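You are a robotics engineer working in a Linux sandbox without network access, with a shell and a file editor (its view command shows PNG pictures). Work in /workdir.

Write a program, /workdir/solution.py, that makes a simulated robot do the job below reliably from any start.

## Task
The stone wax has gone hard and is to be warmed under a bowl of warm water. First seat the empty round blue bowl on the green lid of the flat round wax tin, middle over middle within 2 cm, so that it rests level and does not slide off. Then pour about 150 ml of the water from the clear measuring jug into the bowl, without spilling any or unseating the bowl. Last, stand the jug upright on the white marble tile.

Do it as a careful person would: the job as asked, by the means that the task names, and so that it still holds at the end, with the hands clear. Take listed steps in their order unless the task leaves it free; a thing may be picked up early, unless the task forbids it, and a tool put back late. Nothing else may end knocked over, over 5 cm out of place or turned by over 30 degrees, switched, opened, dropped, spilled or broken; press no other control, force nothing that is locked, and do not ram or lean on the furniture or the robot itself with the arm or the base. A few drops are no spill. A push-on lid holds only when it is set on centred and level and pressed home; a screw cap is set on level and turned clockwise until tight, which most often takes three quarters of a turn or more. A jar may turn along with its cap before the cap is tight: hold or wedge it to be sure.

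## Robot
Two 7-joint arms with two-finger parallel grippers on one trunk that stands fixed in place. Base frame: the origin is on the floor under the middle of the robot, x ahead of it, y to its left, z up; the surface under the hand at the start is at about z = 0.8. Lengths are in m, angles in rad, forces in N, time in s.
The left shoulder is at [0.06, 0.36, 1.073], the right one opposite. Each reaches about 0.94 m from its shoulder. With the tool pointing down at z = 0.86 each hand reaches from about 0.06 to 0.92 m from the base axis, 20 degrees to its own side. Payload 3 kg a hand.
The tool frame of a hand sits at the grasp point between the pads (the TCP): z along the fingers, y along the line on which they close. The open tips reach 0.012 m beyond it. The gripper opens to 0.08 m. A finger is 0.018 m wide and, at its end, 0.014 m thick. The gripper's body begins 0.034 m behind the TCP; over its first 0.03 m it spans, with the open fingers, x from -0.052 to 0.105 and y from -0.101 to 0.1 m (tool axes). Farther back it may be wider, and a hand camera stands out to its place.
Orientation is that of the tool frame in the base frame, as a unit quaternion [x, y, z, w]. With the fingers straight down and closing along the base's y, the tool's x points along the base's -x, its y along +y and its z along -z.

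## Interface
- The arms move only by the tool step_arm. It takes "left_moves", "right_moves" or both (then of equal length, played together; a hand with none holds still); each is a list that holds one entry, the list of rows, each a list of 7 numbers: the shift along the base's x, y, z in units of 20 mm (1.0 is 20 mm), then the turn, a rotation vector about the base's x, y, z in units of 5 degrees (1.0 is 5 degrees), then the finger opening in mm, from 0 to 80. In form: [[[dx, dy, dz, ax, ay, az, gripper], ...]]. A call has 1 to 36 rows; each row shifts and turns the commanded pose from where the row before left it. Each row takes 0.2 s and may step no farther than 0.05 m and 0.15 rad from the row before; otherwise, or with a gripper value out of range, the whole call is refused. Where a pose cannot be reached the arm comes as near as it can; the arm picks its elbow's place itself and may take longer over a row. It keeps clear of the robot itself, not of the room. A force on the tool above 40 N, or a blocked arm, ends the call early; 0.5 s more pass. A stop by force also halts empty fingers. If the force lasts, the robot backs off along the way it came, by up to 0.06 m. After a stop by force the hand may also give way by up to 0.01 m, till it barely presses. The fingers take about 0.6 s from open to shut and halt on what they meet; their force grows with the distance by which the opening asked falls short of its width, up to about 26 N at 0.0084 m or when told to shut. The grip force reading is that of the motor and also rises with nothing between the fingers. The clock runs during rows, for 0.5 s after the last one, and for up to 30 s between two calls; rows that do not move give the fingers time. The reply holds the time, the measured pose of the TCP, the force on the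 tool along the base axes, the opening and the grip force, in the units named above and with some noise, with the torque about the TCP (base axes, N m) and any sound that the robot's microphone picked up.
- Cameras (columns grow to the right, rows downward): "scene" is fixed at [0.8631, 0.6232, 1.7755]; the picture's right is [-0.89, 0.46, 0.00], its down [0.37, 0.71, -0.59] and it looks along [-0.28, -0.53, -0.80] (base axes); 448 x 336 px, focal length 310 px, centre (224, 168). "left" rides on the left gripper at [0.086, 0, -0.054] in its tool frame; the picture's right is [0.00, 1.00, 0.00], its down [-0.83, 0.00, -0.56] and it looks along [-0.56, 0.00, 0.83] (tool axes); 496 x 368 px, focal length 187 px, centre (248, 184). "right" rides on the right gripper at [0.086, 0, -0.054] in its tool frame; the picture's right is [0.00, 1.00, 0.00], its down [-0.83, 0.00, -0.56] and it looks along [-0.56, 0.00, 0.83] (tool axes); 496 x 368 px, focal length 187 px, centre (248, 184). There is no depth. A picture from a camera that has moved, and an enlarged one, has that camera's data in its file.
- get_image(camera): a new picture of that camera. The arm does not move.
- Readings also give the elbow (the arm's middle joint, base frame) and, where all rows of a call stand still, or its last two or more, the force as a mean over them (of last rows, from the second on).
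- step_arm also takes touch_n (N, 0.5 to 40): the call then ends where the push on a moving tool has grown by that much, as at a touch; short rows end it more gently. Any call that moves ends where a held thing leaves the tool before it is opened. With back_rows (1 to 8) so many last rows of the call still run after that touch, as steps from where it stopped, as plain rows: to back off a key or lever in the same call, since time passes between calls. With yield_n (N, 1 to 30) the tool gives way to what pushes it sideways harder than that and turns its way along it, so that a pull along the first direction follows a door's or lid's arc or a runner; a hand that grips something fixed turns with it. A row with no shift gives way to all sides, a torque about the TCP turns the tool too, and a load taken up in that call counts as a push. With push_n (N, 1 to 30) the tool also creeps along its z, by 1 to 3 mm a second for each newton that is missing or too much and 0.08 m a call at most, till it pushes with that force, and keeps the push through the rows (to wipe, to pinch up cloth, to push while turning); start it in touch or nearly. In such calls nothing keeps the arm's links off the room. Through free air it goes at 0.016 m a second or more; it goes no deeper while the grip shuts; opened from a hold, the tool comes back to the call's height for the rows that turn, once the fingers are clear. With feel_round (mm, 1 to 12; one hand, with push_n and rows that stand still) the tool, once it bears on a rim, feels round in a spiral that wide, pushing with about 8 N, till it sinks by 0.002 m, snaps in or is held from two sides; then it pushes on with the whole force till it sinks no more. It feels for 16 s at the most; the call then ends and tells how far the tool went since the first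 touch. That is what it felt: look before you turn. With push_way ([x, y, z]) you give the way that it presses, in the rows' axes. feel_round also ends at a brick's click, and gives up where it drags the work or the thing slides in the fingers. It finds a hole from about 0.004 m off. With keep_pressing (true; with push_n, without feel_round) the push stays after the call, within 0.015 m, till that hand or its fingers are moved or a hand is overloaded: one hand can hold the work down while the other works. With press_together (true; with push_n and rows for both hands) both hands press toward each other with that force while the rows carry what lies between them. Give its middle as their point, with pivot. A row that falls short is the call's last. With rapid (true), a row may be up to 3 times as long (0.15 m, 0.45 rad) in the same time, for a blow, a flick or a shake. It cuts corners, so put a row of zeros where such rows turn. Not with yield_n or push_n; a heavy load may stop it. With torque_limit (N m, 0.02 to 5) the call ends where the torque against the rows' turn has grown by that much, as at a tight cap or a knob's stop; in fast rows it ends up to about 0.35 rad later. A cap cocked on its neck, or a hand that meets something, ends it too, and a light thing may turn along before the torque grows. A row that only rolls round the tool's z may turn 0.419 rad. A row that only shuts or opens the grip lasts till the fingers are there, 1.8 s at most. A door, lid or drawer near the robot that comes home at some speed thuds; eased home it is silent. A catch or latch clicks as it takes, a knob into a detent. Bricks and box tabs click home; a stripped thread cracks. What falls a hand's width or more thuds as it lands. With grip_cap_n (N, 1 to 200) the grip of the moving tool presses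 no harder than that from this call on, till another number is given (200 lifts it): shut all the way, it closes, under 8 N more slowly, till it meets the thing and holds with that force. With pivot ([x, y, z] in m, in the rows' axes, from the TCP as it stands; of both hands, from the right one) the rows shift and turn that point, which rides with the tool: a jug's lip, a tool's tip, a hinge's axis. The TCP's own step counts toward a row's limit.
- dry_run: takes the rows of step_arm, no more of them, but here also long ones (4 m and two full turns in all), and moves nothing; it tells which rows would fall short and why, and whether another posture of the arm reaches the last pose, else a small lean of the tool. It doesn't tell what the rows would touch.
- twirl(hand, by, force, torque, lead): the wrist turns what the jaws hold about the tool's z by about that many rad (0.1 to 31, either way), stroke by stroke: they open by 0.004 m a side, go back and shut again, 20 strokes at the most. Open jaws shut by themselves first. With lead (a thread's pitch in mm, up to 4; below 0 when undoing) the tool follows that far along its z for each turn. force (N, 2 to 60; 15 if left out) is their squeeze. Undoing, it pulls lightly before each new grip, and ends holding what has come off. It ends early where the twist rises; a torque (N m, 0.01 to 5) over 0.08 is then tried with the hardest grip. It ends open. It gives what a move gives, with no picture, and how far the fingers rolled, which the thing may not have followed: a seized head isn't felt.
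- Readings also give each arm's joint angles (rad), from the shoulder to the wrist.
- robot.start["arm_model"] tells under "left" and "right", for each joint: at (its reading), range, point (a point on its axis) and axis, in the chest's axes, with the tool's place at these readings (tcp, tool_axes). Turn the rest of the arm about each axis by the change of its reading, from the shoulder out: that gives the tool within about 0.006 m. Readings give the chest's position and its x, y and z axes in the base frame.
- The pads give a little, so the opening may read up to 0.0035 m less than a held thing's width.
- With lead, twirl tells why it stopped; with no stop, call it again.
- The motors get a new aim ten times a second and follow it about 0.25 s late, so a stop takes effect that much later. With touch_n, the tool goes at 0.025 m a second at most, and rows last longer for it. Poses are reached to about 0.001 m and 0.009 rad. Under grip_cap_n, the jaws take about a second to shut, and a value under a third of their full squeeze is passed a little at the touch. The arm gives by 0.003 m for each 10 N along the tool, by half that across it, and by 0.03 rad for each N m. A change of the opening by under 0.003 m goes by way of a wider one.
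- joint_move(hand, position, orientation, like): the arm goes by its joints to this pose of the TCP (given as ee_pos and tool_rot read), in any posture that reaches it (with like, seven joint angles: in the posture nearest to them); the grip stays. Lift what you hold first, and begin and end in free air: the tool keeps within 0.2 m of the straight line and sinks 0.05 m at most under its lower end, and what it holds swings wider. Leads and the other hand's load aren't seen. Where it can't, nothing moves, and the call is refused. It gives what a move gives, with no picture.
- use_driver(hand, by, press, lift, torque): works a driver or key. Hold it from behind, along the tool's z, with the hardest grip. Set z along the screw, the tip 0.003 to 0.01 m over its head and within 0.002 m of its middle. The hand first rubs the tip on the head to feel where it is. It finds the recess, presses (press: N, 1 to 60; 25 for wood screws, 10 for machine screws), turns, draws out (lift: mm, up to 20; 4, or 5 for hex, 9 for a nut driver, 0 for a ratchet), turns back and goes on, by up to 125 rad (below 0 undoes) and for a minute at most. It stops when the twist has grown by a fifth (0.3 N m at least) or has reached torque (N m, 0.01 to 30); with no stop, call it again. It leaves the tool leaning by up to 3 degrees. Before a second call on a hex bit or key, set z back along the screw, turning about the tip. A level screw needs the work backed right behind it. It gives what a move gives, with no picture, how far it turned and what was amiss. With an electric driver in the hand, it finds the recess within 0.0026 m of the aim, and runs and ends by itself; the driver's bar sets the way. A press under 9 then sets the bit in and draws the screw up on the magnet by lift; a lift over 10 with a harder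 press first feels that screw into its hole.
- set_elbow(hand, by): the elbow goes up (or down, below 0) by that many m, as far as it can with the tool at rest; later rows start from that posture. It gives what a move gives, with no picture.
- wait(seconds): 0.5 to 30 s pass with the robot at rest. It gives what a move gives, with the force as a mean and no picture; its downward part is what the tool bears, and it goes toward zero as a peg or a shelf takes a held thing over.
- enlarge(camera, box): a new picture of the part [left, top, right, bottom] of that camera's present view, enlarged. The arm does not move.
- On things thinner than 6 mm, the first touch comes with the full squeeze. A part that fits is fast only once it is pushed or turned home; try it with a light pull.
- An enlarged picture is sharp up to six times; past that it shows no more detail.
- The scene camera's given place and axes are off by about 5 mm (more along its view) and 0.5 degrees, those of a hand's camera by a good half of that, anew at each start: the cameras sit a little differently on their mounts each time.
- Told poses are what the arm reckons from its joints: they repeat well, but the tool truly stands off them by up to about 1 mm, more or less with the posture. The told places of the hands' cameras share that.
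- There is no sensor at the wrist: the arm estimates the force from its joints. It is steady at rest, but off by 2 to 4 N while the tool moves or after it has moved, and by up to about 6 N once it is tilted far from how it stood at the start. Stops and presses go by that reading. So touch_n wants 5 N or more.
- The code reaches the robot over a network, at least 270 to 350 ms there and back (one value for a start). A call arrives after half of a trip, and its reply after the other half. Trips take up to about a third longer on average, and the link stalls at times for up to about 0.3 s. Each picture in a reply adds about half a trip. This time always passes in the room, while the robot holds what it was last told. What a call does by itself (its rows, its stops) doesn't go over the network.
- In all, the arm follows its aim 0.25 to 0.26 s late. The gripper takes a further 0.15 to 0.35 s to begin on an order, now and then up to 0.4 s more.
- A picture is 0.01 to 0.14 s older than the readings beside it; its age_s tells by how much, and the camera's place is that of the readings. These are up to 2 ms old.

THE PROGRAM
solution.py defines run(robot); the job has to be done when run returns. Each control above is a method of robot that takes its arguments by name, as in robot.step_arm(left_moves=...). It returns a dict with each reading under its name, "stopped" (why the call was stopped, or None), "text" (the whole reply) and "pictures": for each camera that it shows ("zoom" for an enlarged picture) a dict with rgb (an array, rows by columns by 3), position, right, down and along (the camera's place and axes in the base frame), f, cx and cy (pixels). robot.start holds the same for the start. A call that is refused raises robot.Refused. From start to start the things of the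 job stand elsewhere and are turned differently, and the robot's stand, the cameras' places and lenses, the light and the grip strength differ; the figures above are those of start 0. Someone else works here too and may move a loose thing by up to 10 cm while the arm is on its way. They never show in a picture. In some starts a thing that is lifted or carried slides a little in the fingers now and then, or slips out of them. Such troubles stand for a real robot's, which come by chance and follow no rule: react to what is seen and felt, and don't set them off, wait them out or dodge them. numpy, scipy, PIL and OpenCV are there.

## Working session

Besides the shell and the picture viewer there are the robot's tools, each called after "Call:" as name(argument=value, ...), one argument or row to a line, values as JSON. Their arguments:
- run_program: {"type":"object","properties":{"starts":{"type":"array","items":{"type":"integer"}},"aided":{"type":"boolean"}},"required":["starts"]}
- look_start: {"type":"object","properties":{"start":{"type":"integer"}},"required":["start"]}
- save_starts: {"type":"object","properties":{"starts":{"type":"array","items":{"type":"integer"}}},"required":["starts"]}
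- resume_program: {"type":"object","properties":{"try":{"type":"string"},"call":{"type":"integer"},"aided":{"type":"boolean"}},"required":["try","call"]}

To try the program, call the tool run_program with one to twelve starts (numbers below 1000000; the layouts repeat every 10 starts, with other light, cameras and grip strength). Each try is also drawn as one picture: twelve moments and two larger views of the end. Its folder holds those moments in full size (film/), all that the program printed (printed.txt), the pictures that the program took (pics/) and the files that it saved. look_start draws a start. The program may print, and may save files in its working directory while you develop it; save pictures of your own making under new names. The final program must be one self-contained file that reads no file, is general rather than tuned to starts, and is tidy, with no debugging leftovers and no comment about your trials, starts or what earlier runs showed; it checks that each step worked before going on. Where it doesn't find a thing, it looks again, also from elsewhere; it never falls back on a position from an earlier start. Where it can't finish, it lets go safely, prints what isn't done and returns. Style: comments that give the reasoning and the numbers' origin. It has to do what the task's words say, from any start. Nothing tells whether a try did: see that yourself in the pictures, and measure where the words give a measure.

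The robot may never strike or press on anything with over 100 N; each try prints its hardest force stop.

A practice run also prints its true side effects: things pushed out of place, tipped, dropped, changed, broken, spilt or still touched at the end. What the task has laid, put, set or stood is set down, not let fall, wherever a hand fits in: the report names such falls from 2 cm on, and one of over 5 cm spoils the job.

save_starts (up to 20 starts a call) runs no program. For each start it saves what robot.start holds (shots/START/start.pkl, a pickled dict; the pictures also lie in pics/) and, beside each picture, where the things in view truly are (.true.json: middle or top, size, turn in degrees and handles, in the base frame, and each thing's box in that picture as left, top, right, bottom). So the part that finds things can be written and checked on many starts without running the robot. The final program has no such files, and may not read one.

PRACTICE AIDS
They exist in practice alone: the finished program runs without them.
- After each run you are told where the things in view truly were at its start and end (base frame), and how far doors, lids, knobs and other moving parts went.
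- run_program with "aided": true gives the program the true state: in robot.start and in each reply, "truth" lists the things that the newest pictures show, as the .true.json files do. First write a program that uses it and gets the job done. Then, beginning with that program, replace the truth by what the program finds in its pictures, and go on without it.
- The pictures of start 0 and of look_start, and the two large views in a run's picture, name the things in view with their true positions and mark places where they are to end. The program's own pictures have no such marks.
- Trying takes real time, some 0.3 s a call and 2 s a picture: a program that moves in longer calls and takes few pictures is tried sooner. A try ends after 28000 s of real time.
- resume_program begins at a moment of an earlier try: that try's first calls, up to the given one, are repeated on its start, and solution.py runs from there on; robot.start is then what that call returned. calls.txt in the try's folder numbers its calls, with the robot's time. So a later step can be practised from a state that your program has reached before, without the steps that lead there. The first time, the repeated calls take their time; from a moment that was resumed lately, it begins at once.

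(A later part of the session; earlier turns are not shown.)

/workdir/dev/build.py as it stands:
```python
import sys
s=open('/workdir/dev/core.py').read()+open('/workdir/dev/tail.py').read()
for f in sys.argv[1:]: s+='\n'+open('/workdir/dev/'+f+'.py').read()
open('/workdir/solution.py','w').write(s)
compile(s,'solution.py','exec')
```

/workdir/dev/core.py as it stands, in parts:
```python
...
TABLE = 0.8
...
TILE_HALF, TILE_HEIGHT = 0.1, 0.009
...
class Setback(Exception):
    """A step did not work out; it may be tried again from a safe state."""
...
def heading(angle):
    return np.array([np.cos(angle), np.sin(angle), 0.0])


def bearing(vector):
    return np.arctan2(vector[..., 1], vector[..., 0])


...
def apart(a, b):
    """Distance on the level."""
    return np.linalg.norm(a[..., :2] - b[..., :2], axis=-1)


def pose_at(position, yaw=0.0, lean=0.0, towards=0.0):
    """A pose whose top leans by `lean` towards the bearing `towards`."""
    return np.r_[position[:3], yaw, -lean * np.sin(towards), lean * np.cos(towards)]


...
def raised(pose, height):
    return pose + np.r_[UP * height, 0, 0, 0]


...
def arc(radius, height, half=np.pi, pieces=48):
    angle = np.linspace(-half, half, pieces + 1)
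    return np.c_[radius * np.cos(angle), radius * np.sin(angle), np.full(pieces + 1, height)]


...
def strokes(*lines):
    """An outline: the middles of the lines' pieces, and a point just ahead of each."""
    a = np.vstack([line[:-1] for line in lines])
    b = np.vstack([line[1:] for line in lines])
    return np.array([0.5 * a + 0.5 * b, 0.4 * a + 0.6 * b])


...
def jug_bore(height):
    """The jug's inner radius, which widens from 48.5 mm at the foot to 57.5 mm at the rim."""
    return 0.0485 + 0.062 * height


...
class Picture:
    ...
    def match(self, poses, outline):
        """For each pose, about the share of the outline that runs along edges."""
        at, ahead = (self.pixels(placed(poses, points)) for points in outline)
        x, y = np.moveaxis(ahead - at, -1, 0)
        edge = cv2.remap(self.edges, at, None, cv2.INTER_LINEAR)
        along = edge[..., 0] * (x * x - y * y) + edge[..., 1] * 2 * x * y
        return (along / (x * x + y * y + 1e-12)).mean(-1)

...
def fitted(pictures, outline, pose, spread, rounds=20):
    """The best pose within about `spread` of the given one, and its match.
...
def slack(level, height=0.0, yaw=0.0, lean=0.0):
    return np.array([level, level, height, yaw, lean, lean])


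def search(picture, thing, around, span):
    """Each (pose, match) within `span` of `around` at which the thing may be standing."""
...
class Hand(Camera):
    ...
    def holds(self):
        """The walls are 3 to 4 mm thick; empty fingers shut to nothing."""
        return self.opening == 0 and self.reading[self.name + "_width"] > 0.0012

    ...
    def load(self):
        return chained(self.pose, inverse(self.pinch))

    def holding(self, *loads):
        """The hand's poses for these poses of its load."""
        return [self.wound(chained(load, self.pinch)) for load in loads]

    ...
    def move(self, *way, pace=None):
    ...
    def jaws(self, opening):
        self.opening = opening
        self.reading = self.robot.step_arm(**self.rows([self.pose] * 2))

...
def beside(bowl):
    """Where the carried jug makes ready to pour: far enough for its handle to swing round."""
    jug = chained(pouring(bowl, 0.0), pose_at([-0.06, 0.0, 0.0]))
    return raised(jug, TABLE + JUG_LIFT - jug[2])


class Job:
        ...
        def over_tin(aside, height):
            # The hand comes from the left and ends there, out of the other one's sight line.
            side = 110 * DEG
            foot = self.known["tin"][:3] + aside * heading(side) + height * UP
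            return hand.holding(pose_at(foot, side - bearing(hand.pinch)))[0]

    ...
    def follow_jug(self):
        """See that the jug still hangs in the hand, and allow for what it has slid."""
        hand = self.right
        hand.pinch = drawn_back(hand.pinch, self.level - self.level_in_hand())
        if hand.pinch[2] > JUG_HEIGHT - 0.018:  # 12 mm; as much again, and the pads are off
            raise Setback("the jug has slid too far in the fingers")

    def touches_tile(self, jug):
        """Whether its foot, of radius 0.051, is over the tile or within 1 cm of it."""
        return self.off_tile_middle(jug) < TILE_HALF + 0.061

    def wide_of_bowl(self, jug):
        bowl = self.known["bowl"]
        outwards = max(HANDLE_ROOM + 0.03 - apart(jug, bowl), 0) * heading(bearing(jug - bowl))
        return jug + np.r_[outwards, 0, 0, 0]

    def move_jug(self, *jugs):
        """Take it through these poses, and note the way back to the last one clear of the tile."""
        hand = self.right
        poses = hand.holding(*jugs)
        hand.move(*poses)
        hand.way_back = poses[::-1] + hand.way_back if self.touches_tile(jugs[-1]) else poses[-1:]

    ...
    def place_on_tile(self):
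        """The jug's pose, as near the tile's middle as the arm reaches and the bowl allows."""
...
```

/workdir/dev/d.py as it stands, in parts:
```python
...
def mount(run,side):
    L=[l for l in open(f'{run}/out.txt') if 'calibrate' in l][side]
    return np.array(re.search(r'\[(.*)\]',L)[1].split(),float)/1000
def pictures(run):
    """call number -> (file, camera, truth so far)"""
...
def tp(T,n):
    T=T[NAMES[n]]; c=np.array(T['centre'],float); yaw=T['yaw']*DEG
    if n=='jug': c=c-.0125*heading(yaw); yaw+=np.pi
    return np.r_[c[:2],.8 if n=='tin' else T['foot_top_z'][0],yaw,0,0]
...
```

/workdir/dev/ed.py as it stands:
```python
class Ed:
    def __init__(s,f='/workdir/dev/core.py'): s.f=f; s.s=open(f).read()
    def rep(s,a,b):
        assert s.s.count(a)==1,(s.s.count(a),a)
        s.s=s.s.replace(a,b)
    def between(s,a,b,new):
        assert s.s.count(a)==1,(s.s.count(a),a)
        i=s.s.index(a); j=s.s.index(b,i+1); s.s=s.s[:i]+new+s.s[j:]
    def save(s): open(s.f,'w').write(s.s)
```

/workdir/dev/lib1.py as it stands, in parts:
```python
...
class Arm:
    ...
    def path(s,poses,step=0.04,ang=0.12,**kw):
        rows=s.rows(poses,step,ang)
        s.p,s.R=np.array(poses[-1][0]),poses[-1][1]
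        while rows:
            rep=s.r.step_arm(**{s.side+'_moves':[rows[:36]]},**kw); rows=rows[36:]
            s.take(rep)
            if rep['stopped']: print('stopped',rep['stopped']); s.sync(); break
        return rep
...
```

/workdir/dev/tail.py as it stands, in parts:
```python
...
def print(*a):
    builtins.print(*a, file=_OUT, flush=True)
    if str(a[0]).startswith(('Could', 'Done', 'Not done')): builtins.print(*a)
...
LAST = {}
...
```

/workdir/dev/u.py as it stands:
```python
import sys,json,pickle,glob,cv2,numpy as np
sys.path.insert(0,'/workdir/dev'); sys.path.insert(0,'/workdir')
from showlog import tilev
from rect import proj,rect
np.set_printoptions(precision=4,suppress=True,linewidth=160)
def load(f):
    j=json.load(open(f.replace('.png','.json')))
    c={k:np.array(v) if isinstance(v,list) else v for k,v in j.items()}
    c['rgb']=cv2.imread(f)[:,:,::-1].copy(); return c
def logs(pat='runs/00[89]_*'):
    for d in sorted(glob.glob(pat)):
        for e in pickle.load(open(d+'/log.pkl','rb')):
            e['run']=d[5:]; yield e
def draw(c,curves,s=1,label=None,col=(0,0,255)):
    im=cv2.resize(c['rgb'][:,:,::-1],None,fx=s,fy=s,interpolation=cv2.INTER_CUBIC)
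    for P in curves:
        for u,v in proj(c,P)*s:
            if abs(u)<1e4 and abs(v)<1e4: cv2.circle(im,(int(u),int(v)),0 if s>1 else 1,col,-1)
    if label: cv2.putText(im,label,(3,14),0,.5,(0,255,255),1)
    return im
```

```bash
cd /workdir; f(){ cut -c1-170 | sed 's/ q7.*stopped in/ STOP/; s/ q7.*//' | grep -v "> put_back\|> release\|> check\|> take\|left rows\|left bowl\|measure_bowl"; }; awk '/> stand_the_jug/{p=1} p' runs/032_start43/out.txt | f | head -78; echo ======; grep -B14 -A5 "40 N\|force on the tool.*above\|exceed" runs/032_start21/out.txt | f; grep -c stopped runs/032_start21/out.txt; grep stopped runs/032_start21/out.txt | cut -c1-220
```

```text
#92 t147.6 > stand_the_jug 
   dry hort: row 2 (row 2: the arm is stretched; short by 0.008 m and 0.07 rad; another postur
#94 t147.6 place_on_tile [ 0.9208 -0.3182] off 0.012 (m 0.95)
   #95 t151.5 right rows 3 [ 0.7446 -0.3336  0.9469] F [ 0.3 -0.8 -4.9] w 0.003
#97 t151.5 level_in_hand 0.0441 (m 0.85)
#97 t151.5 follow_jug depth 0.0284 (m 0.85)
   #98 t158.0 right rows 22 [ 0.7022 -0.2815  0.947 ] F [ 2.3  0.5 -2.9] w 0.003
SLIP 2 0.3
   #99 t159.5 right rows 3 [ 0.7019 -0.2815  0.9465] F [ 0.3  0.  -4.2] w 0.003
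   #100 t161.2 right rows 2 [ 0.7021 -0.2812  0.9471] F [ 2.6 -0.1  0.9] w 0.01
   #101 t162.7 right rows 2 [ 0.702  -0.2812  0.9467] F [ 1.7 -1.7 -0.1] w 0.0027
after drop holds True
   #102 t164.2 right rows 3 [ 0.7153 -0.285   0.9469] F [ 0.  -1.7 -1.1] w 0.0027
#104 t164.2 level_in_hand 0.0258 (m 0.55)
Could not stand the jug: the jug has slid too far in the fingers.
   #106 t170.4 right rows 3 [ 0.7154 -0.2847  0.9467] F [ 0.2 -1.3 -0.7] w 0.0027
   #107 t171.8 right rows 26 [ 0.7155 -0.2847  0.9466] F [ 1.6 -0.9 -0.9] w 0.0027 STOP row 3 (right hand): the force on the tool changed by as much as was
   #108 t173.5 right rows 2 [ 0.7155 -0.2847  0.9466] F [ 1.  -1.5 -0.7] w 0.0297
   #109 t175.9 right rows 7 [ 0.7117 -0.2851  1.0168] F [ 0.7 -0.4 -0.7] w 0.0297
   #110 t179.8 right rows 15 [ 0.4503 -0.4993  1.1497] F [ 2.4 -0.8 -1.1] w 0.08
#110 t179.8 > stand_the_jug 
#111 t179.8 glance right tile [ 0.9332 -0.32    0.8   ] lean 0.0 | err mm [5.2 2.  0. ] yaw -90 true tilt 0.0 (m 0.47)
   #113 t184.2 right rows 12 [ 0.7708 -0.2819  1.0953] F [ 0.5 -0.8 -0.6] w 0.0305
#114 t184.2 glance right jug [ 0.7712 -0.2801  0.8   ] lean 0.0 | err mm [0.1 1.5 0. ] yaw 149 true tilt 0.0 (m 0.85)
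#115 t184.2 measure_jug [ 0.7714 -0.2798  0.8   ] lean 0.0 | err mm [0.3 1.9 0. ] yaw -0 true tilt 0.0 level 0.044 (m 0.77)
   #117 t190.3 right rows 16 [ 0.7113 -0.2866  0.9846] F [ 0.8 -0.5 -1.2] w 0.0305
#118 t190.3 glance right jug [ 0.7728 -0.2804  0.8   ] lean 0.0 | err mm [1.7 1.3 0. ] yaw 98 true tilt 0.0 (m 0.79)
   #119 t192.5 right rows 3 [ 0.7128 -0.2865  0.9697] F [ 2.4 -0.7 -0.7] w 0.0305
   #120 t196.3 right rows 14 [ 0.7151 -0.2868  0.915 ] F [ 1.1 -0.4 -0.3] w 0.0305
   #121 t197.9 right rows 2 [ 0.7152 -0.2869  0.9153] F [ 2.8 -1.5 -0.4] w 0.0035
#123 t197.9 level_in_hand 0.0440 (m 0.83)
   dry hort: row 1, 2 (row 1: the arm is stretched; short by 0.01 m and 0.0 rad; another postu
#125 t197.9 place_on_tile [ 0.9212 -0.3163] off 0.012 (m 0.83)
   #126 t201.7 right rows 4 [ 0.7145 -0.2865  0.9454] F [ 2.3 -1.2 -4. ] w 0.0035
#128 t201.7 level_in_hand 0.0260 (m 0.84)
Could not stand the jug: the jug has slid too far in the fingers.
   #130 t205.8 right rows 3 [ 0.7148 -0.2863  0.9449] F [ 2.  -2.3 -4.8] w 0.0032
   #131 t207.5 right rows 26 [ 0.7151 -0.2868  0.9361] F [ 3.5  0.3 -5.3] w 0.0032 STOP row 4 (right hand): the force on the tool changed by as much as was
   #132 t208.9 right rows 23 [ 0.7151 -0.2871  0.9356] F [ 1.7 -0.8 -3.4] w 0.0032 STOP row 2 (right hand): the force on the tool changed by as much as was
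   #133 t210.5 right rows 2 [ 0.7152 -0.2869  0.9358] F [ 1.8 -1.9  0.6] w 0.0302
   #134 t212.8 right rows 7 [ 0.7115 -0.2871  1.006 ] F [ 2.5 -1.2 -0.3] w 0.0302
   #135 t216.6 right rows 14 [ 0.4507 -0.5001  1.15  ] F [ 1.  -0.8 -1.7] w 0.08
#135 t216.6 > stand_the_jug 
#136 t216.6 glance right tile [ 0.9325 -0.3201  0.8   ] lean 0.0 | err mm [4.5 1.9 0. ] yaw -90 true tilt 0.0 (m 0.48)
   #138 t221.0 right rows 12 [ 0.7697 -0.2801  1.0953] F [ 1.6 -0.6  0.5] w 0.0302
#139 t221.0 glance right jug [ 0.7679 -0.2781  0.8   ] lean 0.0 | err mm [0.3 1.9 0. ] yaw 145 true tilt 0.0 (m 0.86)
#140 t221.0 measure_jug [ 0.7675 -0.2774  0.8   ] lean 0.0 | err mm [-0.1  2.5  0. ] yaw -0 true tilt 0.0 level 0.042 (m 0.78)
   #142 t227.1 right rows 16 [ 0.7093 -0.2879  0.9851] F [ 0.2  0.6 -0.4] w 0.0302
#143 t227.1 glance right jug [ 0.7691 -0.279   0.8   ] lean 0.0 | err mm [1.6 0.9 0. ] yaw 98 true tilt 0.0 (m 0.78)
   #144 t229.3 right rows 3 [ 0.71   -0.288   0.9695] F [ 2.4 -0.7  1.5] w 0.0302
   #145 t233.0 right rows 14 [ 0.7125 -0.2875  0.9156] F [ 3.4 -1.2 -0.1] w 0.0302
   #146 t234.7 right rows 2 [ 0.7124 -0.2877  0.9156] F [ 2.2 -1.4  1.3] w 0.0035
#148 t234.7 level_in_hand 0.0443 (m 0.83)
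   dry hort: row 1 (row 1: the arm is stretched; short by 0.01 m and 0.0 rad; another posture 
#150 t234.7 place_on_tile [ 0.9205 -0.3164] off 0.013 (m 0.83)
   #151 t238.4 right rows 4 [ 0.7126 -0.2882  0.9447] F [ 1.   0.  -3.9] w 0.0035
#153 t238.4 level_in_hand 0.0423 (m 0.84)
#153 t238.4 follow_jug depth 0.0280 (m 0.84)
   #154 t241.7 right rows 5 [ 0.7112 -0.2797  0.9469] F [ 0.3 -2.4 -5.4] w 0.0035
   #155 t243.3 right rows 3 [ 0.719  -0.2815  0.9477] F [ 0.5 -0.8 -4.3] w 0.0035
#157 t243.3 level_in_hand 0.0441 (m 0.83)
#157 t243.3 follow_jug depth 0.0279 (m 0.83)
   #158 t248.0 right rows 12 [ 0.862  -0.3178  0.952 ] F [-6.3 -0.3  4.8] w 0.006
#159 t248.0 glance right tile [ 1.0347 -0.3532  0.8   ] lean 0.0 | err mm [ 0.7 -0.2  0. ] yaw -91 true tilt 0.0 (m 0.71)
Could not stand the jug: the tile is out of reach.
   #161 t254.2 right rows 12 [ 0.7195 -0.2816  0.9464] F [ 0.9 -1.1 -3.4] w 0.003
   #162 t256.2 right rows 26 [ 0.7192 -0.2818  0.9348] F [ 2.9 -1.2 -3.6] w 0.003 STOP row 6 (right hand): the force on the tool changed by as much as was 
   #163 t257.6 right rows 22 [ 0.7194 -0.282   0.9346] F [ 1.8 -0.6 -2.6] w 0.003 STOP row 2 (right hand): the force on the tool changed by as much as was 
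   #164 t259.1 right rows 2 [ 0.7195 -0.2817  0.9347] F [ 2.6 -2.   1. ] w 0.03
   #165 t261.3 right rows 7 [ 0.7154 -0.2817  1.0047] F [ 2.  -0.3 -1. ] w 0.03
   #166 t265.3 right rows 15 [ 0.4489 -0.5     1.1495] F [ 2.  -0.2 -0.3] w 0.0798
#166 t265.3 > stand_the_jug 
#167 t265.3 glance right tile [ 1.0374 -0.3502  0.8   ] lean 0.0 | err mm [3.4 2.8 0. ] yaw -89 true tilt 0.0 (m 0.63)
   #169 t270.5 right rows 12 [ 0.7728 -0.2803  1.095 ] F [ 3.4 -1.   0.7] w 0.0297
#170 t270.5 glance right jug [ 0.7746 -0.2763  0.8   ] lean 0.0 | err mm [1.4 1.3 0. ] yaw 152 true tilt 0.0 (m 0.87)
#171 t270.5 measure_jug [ 0.7734 -0.276   0.8   ] lean 0.0 | err mm [0.3 1.6 0. ] yaw -0 true tilt 0.0 level 0.044 (m 0.85)
   #173 t277.3 right rows 16 [ 0.7133 -0.2819  0.9846] F [2.5 1.5 1.4] w 0.0297
#174 t277.3 glance right jug [ 0.7753 -0.2762  0.8   ] lean 0.0 | err mm [2.1 1.4 0. ] yaw 97 true tilt 0.0 (m 0.76)
======
   #38 t61.8 right rows 13 [ 0.5012 -0.3384  1.0953] F [-1.7  0.6  0.2] w 0.03
#39 t61.8 glance right jug [ 0.5054 -0.3356  0.8   ] lean 0.0 | err mm [-0.3  1.1  0. ] yaw 47 true tilt 0.0 (m 0.76)
#40 t61.8 measure_jug [ 0.5024 -0.3347  0.8   ] lean 0.0 | err mm [-3.3  1.9  0. ] yaw 0 true tilt 0.0 level 0.043 (m 0.76)
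   #42 t65.5 right rows 6 [ 0.5221 -0.392   0.9845] F [-0.4  0.9 -0.1] w 0.03
#43 t65.5 glance right jug [ 0.5042 -0.3338  0.8   ] lean 0.0 | err mm [-1.5  2.8  0. ] yaw 99 true tilt 0.0 (m 0.73)
   #44 t67.6 right rows 3 [ 0.5218 -0.3902  0.9696] F [-2.2 -0.6  1.8] w 0.03
   #45 t71.2 right rows 14 [ 0.5202 -0.3882  0.9153] F [-2.1 -0.3  0.5] w 0.03
   #46 t72.9 right rows 2 [ 0.5203 -0.3882  0.9153] F [-0.5  0.2  1.3] w 0.003
#48 t72.9 level_in_hand 0.0445 (m 0.83)
SLIP 0 0.9
   #49 t75.7 right rows 4 [ 0.5204 -0.3884  0.9454] F [-1.1 -1.1 -4.4] w 0.003
   #50 t77.1 right rows 2 [ 0.5206 -0.3881  0.9459] F [-0.2  0.6  1. ] w 0.0097 STOP row 2 (right hand): the force on the tool passed its limit at 40 N (t
   #51 t78.9 right rows 2 [ 0.5205 -0.3885  0.9458] F [-0.7 -0.2  1.3] w 0.0027
after drop holds True
   #52 t80.3 right rows 3 [ 0.5205 -0.3884  0.9458] F [-0.5 -0.2  1.1] w 0.0027
#54 t80.3 level_in_hand 0.0265 (m 0.55)
Could not pour the water: the jug has slid too far in the fingers.
5
   #27 t45.6 left rows 4 [0.6215 0.2049 0.8859] F [0.2 0.3 1.1] w 0.0046 q7 -2.976 stopped in row 4 (left hand): the force on the tool changed by as much as was asked; the c
   #28 t46.9 left rows 1 [0.621  0.205  0.8852] F [1.5 0.4 1.5] w 0.0046 q7 -2.986 stopped in row 1 (left hand): the force on the tool changed by as much as was asked; the c
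   #50 t77.1 right rows 2 [ 0.5206 -0.3881  0.9459] F [-0.2  0.6  1. ] w 0.0097 q7 -0.457 stopped in row 2 (right hand): the force on the tool passed its limit at 40 N (the reading
   #57 t87.5 right rows 26 [ 0.5204 -0.3885  0.9456] F [-0.8 -0.5  1.1] w 0.0027 q7 -0.463 stopped in row 2 (right hand): the force on the tool changed by as much as was asked; the 
   #103 t164.2 right rows 10 [ 0.7704 -0.367   0.9465] F [-2.3  1.7  0.8] w 0.003 q7 1.482 stopped in row 3 (right hand): the force on the tool changed by as much as was asked; the 
```

```bash
cd /workdir; python3 - <<'EOF'
import sys; sys.path.insert(0,'dev')
from ed import Ed
e=Ed()
e.rep('''# Loads are carried just over the tin and the tile: what slips out lands on its foot, unsplashed.
BOWL_LIFT, JUG_LIFT = 0.05, 0.03
''','''# Loads are carried low, so that what slips out lands on its foot and no water splashes. The bowl
# just clears the tin. At the tile the jug goes as high as the fingers reach into it, so that it
# clears the edge however far it has slid.
BOWL_LIFT, JUG_LIFT, JUG_LIFT_AT_TILE = 0.05, 0.03, 0.044
''')
e.between('    def move_jug(self, *jugs):','    def set_jug_down','''    def move_jug(self, *jugs):
        """Carry it over these places, and note the way back to the last one clear of the tile."""
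        hand = self.right
        lifts = [JUG_LIFT_AT_TILE if self.touches_tile(jug) else JUG_LIFT for jug in jugs]
        poses = hand.holding(*[pose_at([*jug[:2], TABLE + lift], jug[3])
                               for jug, lift in zip(jugs, lifts)])
        hand.move(*poses)
        hand.way_back = poses[-1:] if lifts[-1] == JUG_LIFT else poses[::-1] + hand.way_back

    def carry_jug(self, goal):
        """Lift the jug, turn it about its own axis and take it there, wide of the bowl.

        A jug that slips over the table lands between the fingers and is dragged on unfelt. So
        it is checked after the lift and again just before it gets to the tile.
        """
        hand = self.right
        self.move_jug(hand.load())
        self.follow_jug()
        start = self.wide_of_bowl(hand.load())
        turned = pose_at(start, goal[3])
        turned[3] = start[3] + (hand.holding(turned)[0] - hand.pose)[3]  # as the wrist can turn
        self.move_jug(*np.linspace(start, turned, 20))
        way = [self.wide_of_bowl(pose_at(place, goal[3])) for place in np.linspace(start, goal, 60)]
        edge = np.argmax([self.touches_tile(jug) for jug in way])
        if edge:
            self.move_jug(*way[:edge])
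            self.follow_jug()
        self.move_jug(*way[edge:], goal)

''')
e.rep('self.right.move(*self.right.holding(beside(self.known["bowl"])))','self.move_jug(beside(self.known["bowl"]))')
e.rep('self.carry_jug(raised(self.place_on_tile(), JUG_LIFT - TILE_HEIGHT))','self.carry_jug(self.place_on_tile())')
e.save()
EOF
awk 'length>100' dev/core.py; python3 dev/build.py drop
```

```text
(no output)
```

Call:
run_program(
  starts=[0,14,29,37,43,56,45,32],
  aided=true,
)

```text
start 0: the program ran to its end; ended at 229 s after 133 calls; force stops 0; side effects: none; picture: runs/033_start0/film.png
truly, at the start (base frame, m): water bowl middle [0.681, 0.431, 0.84], turned 85.0 degrees; wax tin lid middle [0.653, 0.05, 0.825], turned -90.0 degrees; measuring jug middle [0.617, -0.45, 0.872], turned -19.0 degrees; marble floor tile middle [0.821, -0.174, 0.804], turned 153.0 degrees
truly, at the end (base frame, m): water bowl middle [0.653, 0.05, 0.872], turned 10.0 degrees; wax tin lid middle [0.653, 0.05, 0.825], turned -90.0 degrees; measuring jug middle [0.81, -0.181, 0.881], turned -133.0 degrees; marble floor tile middle [0.821, -0.174, 0.804], turned 153.0 degrees
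truly, parts that move: left bench drawer slides from 0 (shut) to 360 (open) mm: 0 at the start, 0 to 0 on the way, 0 at the end; right bench drawer slides from 0 (shut) to 360 (open) mm: 0 at the start, 0 to 0 on the way, 0 at the end
Could not pour the water: the jug is not in the hand as it should be.
Done: the bowl is on the tin with about 155 ml, the jug on the tile.

start 14: the program ran to its end; ended at 220 s after 140 calls; force stops 0; side effects: none; picture: runs/033_start14/film.png
truly, at the start (base frame, m): water bowl middle [0.841, 0.284, 0.84], turned 16.0 degrees; wax tin lid middle [0.706, 0.0, 0.825], turned -90.0 degrees; measuring jug middle [0.651, -0.296, 0.872], turned 6.0 degrees; marble floor tile middle [0.899, -0.223, 0.804], turned -170.0 degrees; stone wax tin middle [0.706, 0.0, 0.814], turned -90.0 degrees
truly, at the end (base frame, m): water bowl middle [0.704, -0.001, 0.872], turned -48.0 degrees; measuring jug middle [0.891, -0.234, 0.881], turned -137.0 degrees; marble floor tile middle [0.903, -0.222, 0.804], turned -170.0 degrees
truly, parts that move: left bench drawer slides from 0 (shut) to 360 (open) mm: 0 at the start, 0 to 0 on the way, 0 at the end; right bench drawer slides from 0 (shut) to 360 (open) mm: 0 at the start, 0 to 0 on the way, 0 at the end
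Could not pour the water: induced drop.
Done: the bowl is on the tin with about 152 ml, the jug on the tile.

start 29: the program ran to its end; ended at 290 s after 172 calls; force stops 0; side effects: none; picture: runs/033_start29/film.png
truly, at the start (base frame, m): water bowl middle [0.79, 0.457, 0.84], turned 165.0 degrees; wax tin lid middle [0.695, 0.0, 0.825], turned -90.0 degrees; measuring jug middle [0.611, -0.17, 0.872], turned 95.0 degrees; marble floor tile middle [0.887, -0.172, 0.804], turned 152.0 degrees; stone wax tin middle [0.695, 0.0, 0.814], turned -90.0 degrees
truly, at the end (base frame, m): water bowl middle [0.697, 0.0, 0.872], turned 87.0 degrees; wax tin lid middle [0.695, 0.0, 0.825], turned -90.0 degrees; measuring jug middle [0.876, -0.182, 0.881], turned -136.0 degrees; marble floor tile middle [0.887, -0.172, 0.804], turned 152.0 degrees
truly, parts that move: left bench drawer slides from 0 (shut) to 360 (open) mm: 0 at the start, 0 to 0 on the way, 0 at the end; right bench drawer slides from 0 (shut) to 360 (open) mm: 0 at the start, 0 to 0 on the way, 0 at the end
Could not pour the water: the jug is not in the hand as it should be.
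Could not stand the jug: the jug is not in the hand as it should be.
Done: the bowl is on the tin with about 149 ml, the jug on the tile.

start 37: the program ran to its end; ended at 274 s after 174 calls; force stops 0; side effects: none; picture: runs/033_start37/film.png
truly, at the start (base frame, m): water bowl middle [0.721, 0.274, 0.84], turned 120.0 degrees; wax tin lid middle [0.655, 0.05, 0.825], turned -90.0 degrees; measuring jug middle [0.642, -0.346, 0.872], turned 19.0 degrees; marble floor tile middle [0.902, -0.287, 0.804], turned 139.0 degrees
truly, at the end (base frame, m): water bowl middle [0.654, 0.048, 0.872], turned 56.0 degrees; wax tin lid middle [0.655, 0.05, 0.825], turned -90.0 degrees; measuring jug middle [0.888, -0.293, 0.881], turned -145.0 degrees; marble floor tile middle [0.902, -0.287, 0.804], turned 139.0 degrees
truly, parts that move: left bench drawer slides from 0 (shut) to 360 (open) mm: 0 at the start, 0 to 0 on the way, 0 at the end; right bench drawer slides from 0 (shut) to 360 (open) mm: 0 at the start, 0 to 0 on the way, 0 at the end
Could not pour the water: the jug is not in the hand as it should be.
Could not stand the jug: the jug is not in the hand as it should be.
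Done: the bowl is on the tin with about 144 ml, the jug on the tile.

start 43: the program ran to its end; ended at 359 s after 204 calls; force stops 0; side effects: none; picture: runs/033_start43/film.png
truly, at the start (base frame, m): water bowl middle [0.828, 0.35, 0.84], turned -124.0 degrees; wax tin lid middle [0.7, -0.048, 0.825], turned -90.0 degrees; measuring jug middle [0.565, -0.452, 0.872], turned -28.0 degrees; marble floor tile middle [0.928, -0.322, 0.804], turned 163.0 degrees; stone wax tin middle [0.7, -0.048, 0.814], turned -90.0 degrees
truly, at the end (base frame, m): water bowl middle [0.699, -0.048, 0.872], turned 144.0 degrees; measuring jug middle [0.906, -0.324, 0.881], turned -146.0 degrees; marble floor tile middle [0.928, -0.322, 0.804], turned 163.0 degrees
truly, parts that move: left bench drawer slides from 0 (shut) to 360 (open) mm: 0 at the start, 0 to 0 on the way, 0 at the end; right bench drawer slides from 0 (shut) to 360 (open) mm: 0 at the start, 0 to 0 on the way, 0 at the end
Could not seat the bowl: the bowl has slid to the finger tips.
Could not seat the bowl: the left hand lost its load.
Could not pour the water: the jug has slid too far in the fingers.
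Could not stand the jug: the jug has slid too far in the fingers.
Done: the bowl is on the tin with about 147 ml, the jug on the tile.

start 56: the program ran to its end; ended at 185 s after 117 calls; force stops 0; side effects: none; picture: runs/033_start56/film.png
truly, at the start (base frame, m): water bowl middle [0.693, 0.369, 0.84], turned 35.0 degrees; wax tin lid middle [0.732, 0.0, 0.825], turned -90.0 degrees; measuring jug middle [0.605, -0.484, 0.872], turned -71.0 degrees; marble floor tile middle [0.936, -0.199, 0.804], turned 68.0 degrees; stone wax tin middle [0.732, 0.0, 0.814], turned -90.0 degrees
truly, at the end (base frame, m): water bowl middle [0.731, -0.002, 0.872], turned -35.0 degrees; measuring jug middle [0.904, -0.205, 0.881], turned -126.0 degrees; marble floor tile middle [0.936, -0.199, 0.804], turned 68.0 degrees
truly, parts that move: left bench drawer slides from 0 (shut) to 360 (open) mm: 0 at the start, 0 to 0 on the way, 0 at the end
Could not pour the water: induced drop.
Done: the bowl is on the tin with about 139 ml, the jug on the tile.

start 45: the program ran to its end; ended at 274 s after 166 calls; force stops 0; side effects: none; picture: runs/033_start45/film.png
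truly, at the start (base frame, m): water bowl middle [0.551, 0.305, 0.84], turned 170.0 degrees; wax tin lid middle [0.65, -0.131, 0.825], turned -90.0 degrees; measuring jug middle [0.512, -0.534, 0.872], turned -152.0 degrees; marble floor tile middle [0.845, -0.502, 0.804], turned -77.0 degrees; stone wax tin middle [0.65, -0.131, 0.814], turned -90.0 degrees
truly, at the end (base frame, m): water bowl middle [0.649, -0.134, 0.872], turned 105.0 degrees; measuring jug middle [0.835, -0.502, 0.881], turned -158.0 degrees; marble floor tile middle [0.845, -0.502, 0.804], turned -77.0 degrees
truly, parts that move: left bench drawer slides from 0 (shut) to 360 (open) mm: 0 at the start, 0 to 0 on the way, 0 at the end; right bench drawer slides from 0 (shut) to 360 (open) mm: 0 at the start, 0 to 0 on the way, 0 at the end
Could not pour the water: the jug is not in the hand as it should be.
Could not stand the jug: the jug is not in the hand as it should be.
Done: the bowl is on the tin with about 147 ml, the jug on the tile.

start 32: the program ran to its end; ended at 200 s after 124 calls; force stops 0; side effects: none; picture: runs/033_start32/film.png
truly, at the start (base frame, m): water bowl middle [0.751, 0.366, 0.84], turned 124.0 degrees; wax tin lid middle [0.707, 0.0, 0.825], turned -90.0 degrees; measuring jug middle [0.616, -0.327, 0.872], turned -81.0 degrees; marble floor tile middle [0.89, -0.389, 0.804], turned -31.0 degrees; stone wax tin middle [0.707, 0.0, 0.814], turned -90.0 degrees
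truly, at the end (base frame, m): water bowl middle [0.705, -0.002, 0.872], turned 52.0 degrees; measuring jug middle [0.875, -0.394, 0.881], turned -148.0 degrees; marble floor tile middle [0.89, -0.389, 0.804], turned -31.0 degrees
truly, parts that move: left bench drawer slides from 0 (shut) to 360 (open) mm: 0 at the start, 0 to 0 on the way, 0 at the end; right bench drawer slides from 0 (shut) to 360 (open) mm: 0 at the start, 0 to 0 on the way, 0 at the end
Could not stand the jug: the jug has slid too far in the fingers.
Done: the bowl is on the tin with about 144 ml, the jug on the tile.
```

```bash
cd /workdir; for r in runs/033_*; do echo == $r; grep -E "SLIP|after drop|Could|follow_jug|pool|level_in_hand" $r/out.txt | sed -E 's/^#[0-9]+ t[0-9.]+ //; s/; jug tilt.*//; s/level_in_hand/L/; s/follow_jug depth (\S+).*/d\1/; s/after drop holds/held/; s/Could not [a-z ]*:/!!/' | tr '\n' '|' | cut -c1-900; echo; done
```

```text
== runs/033_start0
L 0.0444 (m 0.75)|L 0.0424 (m 0.76)|d0.0280|L 0.0443 (m 0.78)|d0.0278|SLIP 3 0.5|held True|!! the jug is not in the hand as it should be.|L 0.0439 (m 0.75)|L 0.0420 (m 0.79)|d0.0280|L 0.0442 (m 0.81)|d0.0283|L 0.0446 (m 0.82)|d0.0290|pool 118 ml|pool 155 ml|L 0.0252 (m 0.74)|d0.0300|SLIP 2 0.8|held True|

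== runs/033_start14
L 0.0440 (m 0.55)|L 0.0421 (m 0.55)|d0.0281|L 0.0441 (m 0.66)|d0.0282|SLIP 3 0.5|held False|!! induced drop.|L 0.0441 (m 0.59)|L 0.0422 (m 0.65)|d0.0281|L 0.0442 (m 0.70)|d0.0282|L 0.0438 (m 0.67)|d0.0278|pool 118 ml|pool 152 ml|L 0.0270 (m 0.57)|d0.0301|SLIP 2 0.8|held True|

== runs/033_start29
L 0.0458 (m 0.84)|L 0.0433 (m 0.82)|d0.0275|SLIP 1 0.5|held True|!! the jug is not in the hand as it should be.|L 0.0433 (m 0.88)|L 0.0412 (m 0.88)|d0.0279|L 0.0439 (m 0.88)|d0.0285|L 0.0427 (m 0.88)|d0.0279|pool 123 ml|pool 149 ml|SLIP 0 0.9|held True|!! the jug is not in the hand as it should be.|L 0.0253 (m 0.79)|L 0.0232 (m 0.80)|d0.0279|

== runs/033_start32
L 0.0446 (m 0.78)|L 0.0425 (m 0.82)|d0.0279|L 0.0445 (m 0.83)|d0.0279|pool 110 ml|pool 144 ml|L 0.0268 (m 0.79)|d0.0286|SLIP 2 0.8|held True|L 0.0092 (m 0.53)|!! the jug has slid too far in the fingers.|L 0.0252 (m 0.75)|L 0.0213 (m 0.77)|d0.0261|

== runs/033_start37
L 0.0447 (m 0.59)|L 0.0435 (m 0.66)|d0.0288|SLIP 2 0.3|held True|!! the jug is not in the hand as it should be.|L 0.0452 (m 0.70)|L 0.0432 (m 0.73)|d0.0280|L 0.0455 (m 0.75)|d0.0283|pool 110 ml|pool 144 ml|L 0.0277 (m 0.67)|d0.0292|SLIP 1 0.5|held True|!! the jug is not in the hand as it should be.|L 0.0258 (m 0.62)|L 0.0239 (m 0.70)|d0.0281|L 0.0265 (m 0.75)|d0.0288|

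== runs/033_start43
!! the bowl has slid to the finger tips.|!! the left hand lost its load.|L 0.0439 (m 0.78)|L 0.0430 (m 0.84)|d0.0291|SLIP 2 0.8|held True|L 0.0259 (m 0.57)|!! the jug has slid too far in the fingers.|L 0.0442 (m 0.84)|L 0.0428 (m 0.85)|d0.0286|L 0.0438 (m 0.84)|d0.0281|pool 123 ml|pool 147 ml|L 0.0273 (m 0.80)|d0.0299|SLIP 2 0.3|held True|L 0.0075 (m 0.55)|!! the jug has slid too far in the fingers.|L 0.0282 (m 0.78)|L 0.0231 (m 0.80)|d0.0250|L 0.0281 (m 0.79)|d0.0249|

== runs/033_start45
L 0.0440 (m 0.77)|L 0.0426 (m 0.80)|d0.0286|SLIP 2 0.3|held True|!! the jug is not in the hand as it should be.|L 0.0431 (m 0.79)|L 0.0423 (m 0.82)|d0.0293|L 0.0430 (m 0.83)|d0.0292|L 0.0429 (m 0.82)|d0.0290|pool 121 ml|pool 147 ml|L 0.0245 (m 0.73)|d0.0292|SLIP 1 0.5|held True|!! the jug is not in the hand as it should be.|L 0.0248 (m 0.72)|L 0.0232 (m 0.77)|d0.0284|

== runs/033_start56
L 0.0438 (m 0.77)|L 0.0425 (m 0.79)|d0.0287|L 0.0432 (m 0.78)|d0.0281|SLIP 3 0.5|held False|!! induced drop.|L 0.0447 (m 0.81)|L 0.0434 (m 0.84)|d0.0288|L 0.0450 (m 0.84)|d0.0290|pool 139 ml|L 0.0270 (m 0.74)|d0.0291|SLIP 2 0.8|held True|
```

```bash
cd /workdir; cat runs/0{2[3-9],3}*/out.txt | grep level_in_hand | sed -E 's/.*level_in_hand (\S+) \(m (\S+)\)/\2 \1/' | sort | head -24 | tr '\n' '|'; echo; cat runs/0{2[3-9],3}*/out.txt | grep -c level_in_hand
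cd dev; cat > t13.py <<'EOF'
from d import *
for run in sorted(glob.glob('/workdir/runs/03[1-3]*')):
    L=open(run+'/out.txt').read().split('\n'); P=pictures(run); lev=.044
    for i,l in enumerate(L):
        m=re.search(r'level_in_hand (\S+)',l)
        if m: lev=float(m[1])
        if 'not in the hand as' in l:
            j=max(k for k in range(i) if re.match(r'   #\d+ t\S+ right rows',L[k])); n=int(re.search(r'#(\d+)',L[j])[1])
            tcp=np.array(re.search(r'\[(.*?)\]',L[j])[1].split(),float); o=[]
            for k in (n+2,n+4,n+6):
                p=Picture(load(P[k][0]),mount(run,1)); t=tp(P[k][2],'jug')
                d=heading(bearing(t[:3]-tcp)); mid=pose_at(np.r_[(tcp+.0565*d)[:2],tcp[2]-.117+lev])
                q,mm=fitted([p],strokes(arc(jug_bore(lev),0.,pieces=72)),mid,slack(.012,.018),30); o+=[round((q[2]-mid[2])*1e3),round(mm,2)]
            print(run[-11:],lev,o)
EOF
python3 t13.py
```

```text
0.51 0.0261|0.52 0.0268|0.52 0.0269|0.52 0.0438|0.52 0.0443|0.53 0.0092|0.53 0.0279|0.53 0.0433|0.53 0.0448|0.55 0.0075|0.55 0.0258|0.55 0.0265|0.55 0.0268|0.55 0.0421|0.55 0.0439|0.55 0.0440|0.55 0.0447|0.56 0.0260|0.57 0.0259|0.57 0.0270|0.57 0.0438|0.57 0.0446|0.57 0.0449|0.58 0.0267|
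302
031_start14 0.0447 [-18, np.float32(0.27), -18, np.float32(0.27), -18, np.float32(0.26)]
031_start19 0.0432 [-18, np.float32(0.4), -18, np.float32(0.41), -18, np.float32(0.41)]
031_start37 0.0446 [-18, np.float32(0.43), -18, np.float32(0.41), -18, np.float32(0.42)]
031_start37 0.0441 [-18, np.float32(0.43), -18, np.float32(0.44), -18, np.float32(0.42)]
032_start14 0.0433 [-18, np.float32(0.3), -18, np.float32(0.31), -18, np.float32(0.29)]
032_start32 0.0445 [-18, np.float32(0.45), -18, np.float32(0.45), -18, np.float32(0.45)]
032_start37 0.0434 [-18, np.float32(0.44), -18, np.float32(0.42), -18, np.float32(0.42)]
032_start37 0.0457 [-18, np.float32(0.43), -18, np.float32(0.43), -18, np.float32(0.42)]
032_start45 0.0426 [-18, np.float32(0.5), -18, np.float32(0.51), -18, np.float32(0.51)]
032_start56 0.0436 [-18, np.float32(0.41), -18, np.float32(0.39), -18, np.float32(0.41)]
032_start58 0.0442 [-18, np.float32(0.43), -18, np.float32(0.49), -18, np.float32(0.51)]
/033_start0 0.0443 [-18, np.float32(0.36), -18, np.float32(0.37), -18, np.float32(0.37)]
033_start29 0.0433 [-18, np.float32(0.46), -18, np.float32(0.47), -18, np.float32(0.47)]
033_start29 0.0427 [17, np.float32(0.31), 17, np.float32(0.32), 17, np.float32(0.3)]
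033_start37 0.0435 [-18, np.float32(0.43), -18, np.float32(0.44), -18, np.float32(0.43)]
033_start37 0.0277 [-18, np.float32(0.44), -18, np.float32(0.43), -18, np.float32(0.45)]
033_start45 0.0426 [-18, np.float32(0.49), -18, np.float32(0.48), -17, np.float32(0.49)]
033_start45 0.0245 [-18, np.float32(0.47), -18, np.float32(0.47), -18, np.float32(0.47)]
```

```bash
cd /workdir; python3 - <<'EOF'
import sys; sys.path.insert(0,'dev')
from ed import Ed
e=Ed()
e.rep('''        for _ in range(3):
            close_up = self.right.close_up(middle, 0.075)''','''        for least_match in (0.5, 0.4, 0.3):
            close_up = self.right.close_up(middle, 0.075)''')
e.rep('''            if match > 0.5:
                return pose[2] - jug[2]''','''            if match > least_match:
                return pose[2] - jug[2]''')
e.save()
EOF
for w in tin_stays "glance right tile" measure_jug "glance right jug" measure_bowl follow_bowl; do echo "== $w: $(cat runs/0{2[5-9],3}*/out.txt | grep -c " $w ")"; grep " $w " runs/0{2[5-9],3}*/out.txt | sed -E 's/runs\/([0-9]+)_start([0-9]+).*(True|False|None).*\(m (\S+)\)/\4 \1_\2 \3/; s/runs\/([0-9]+)_start([0-9]+).*\(m (\S+)\)/\3 \1_\2/' | sort | head -16 | tr '\n' '|'; echo; done
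```

```text
== tin_stays: 109
0.32 025_47 False|0.33 025_47 False|0.34 025_47 True|0.35 025_47 True|0.38 025_47 True|0.40 025_40 True|0.43 025_40 True|0.44 029_107 True|0.44 029_107 True|0.44 031_14 True|0.45 025_39 True|0.45 029_106 True|0.46 030_14 True|0.46 032_14 True|0.47 029_101 True|0.48 029_104 True|
== glance right tile: 132
0.31 030_43 None|0.34 030_37 None|0.35 031_37 None|0.41 032_37 None|0.41 033_29 None|0.42 030_14 None|0.42 033_37 None|0.46 028_56|0.47 032_43|0.48 030_14|0.48 032_43|0.49 025_47|0.49 032_56|0.49 033_43|0.52 030_29|0.52 030_29|
== measure_jug: 129
0.32 029_107|0.33 025_47|0.34 031_14|0.35 031_14|0.36 030_37|0.36 031_10|0.37 033_14|0.38 029_104|0.38 031_10|0.39 032_14|0.39 032_14|0.40 031_37|0.40 031_37|0.40 033_14|0.41 025_40|0.41 030_14|
== glance right jug: 354
0.02 028_53 None|0.02 028_53 None|0.04 028_50 None|0.04 028_53 None|0.05 030_37 None|0.06 028_53 None|0.30 029_107 None|0.37 030_14 None|0.39 031_10 None|0.40 032_14|0.41 031_10|0.42 031_37|0.43 031_10|0.43 031_10|0.44 029_107|0.44 031_10|
== measure_bowl: 297
0.56 030_43|0.56 033_43|0.57 028_53|0.60 031_43|0.61 030_58|0.61 031_19|0.62 031_43|0.62 031_43|0.64 031_43|0.68 031_43|0.68 033_29|0.69 033_56|0.71 025_40|0.71 028_59|0.71 033_37|0.72 030_14|
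== follow_bowl: 39
0.51 033_14|0.52 032_14|0.52 032_45|0.55 033_45|0.56 032_29|0.56 032_58|0.57 032_0|0.57 032_0|0.57 032_32|0.57 032_37|0.57 033_0|0.57 033_29|0.57 033_37|0.58 032_56|0.58 032_58|0.58 033_0|
```

```bash
cd /workdir; python3 - <<'EOF'
import sys; sys.path.insert(0,'dev')
from ed import Ed
e=Ed()
e.between('# Loads are carried low','# Places of the left hand','''# Loads are carried low, so that what slips out lands on its foot and no water splashes. Only at
# the tin and the tile do they go higher, so that they clear these even after a slide of 3 cm.
BOWL_LIFT, BOWL_LIFT_AT_TIN = 0.05, 0.07
JUG_LIFT, JUG_LIFT_AT_TILE = 0.03, 0.044
''')
e.rep('hand.move(over_tin(0.13, BOWL_LIFT), over_tin(0.0, BOWL_LIFT))','hand.move(over_tin(0.13, BOWL_LIFT_AT_TIN), over_tin(0.0, BOWL_LIFT_AT_TIN))')
e.rep('return match > 0.3 and apart(pose, tin) < 0.007','return match > 0.2 and apart(pose, tin) < 0.007')
e.rep('setbacks < 8:  # about two more attempts for each step','setbacks < 12:  # about three more attempts for each step')
e.save()
EOF
cat > dev/bdrop.py <<'EOF'
# once, let the bowl fall from its high carry near the tin
_move2 = Hand.move
def move(self, *way, pace=None):
    if self.name == 'left' and len(way) == 2 and self.holds() and 'bd' not in LAST:
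        LAST['bd'] = 1
        k = int(self.robot.start['pictures']['scene']['rgb'].sum()) % 4
        part = [0, .25, .5, .8][k]; print('BOWL DROP', part)
        _move2(self, way[0], way[0] + (way[1] - way[0]) * part)
        self.jaws(14); self.jaws(0)
        raise Setback('induced bowl drop')
    _move2(self, *way, pace=pace)
Hand.move = move
_init = Job.__init__
def init(self, robot):
    _init(self, robot); del self.to_do[2:4]
Job.__init__ = init
EOF
awk 'length>100' dev/core.py; python3 dev/build.py bdrop
```

```text
(no output)
```

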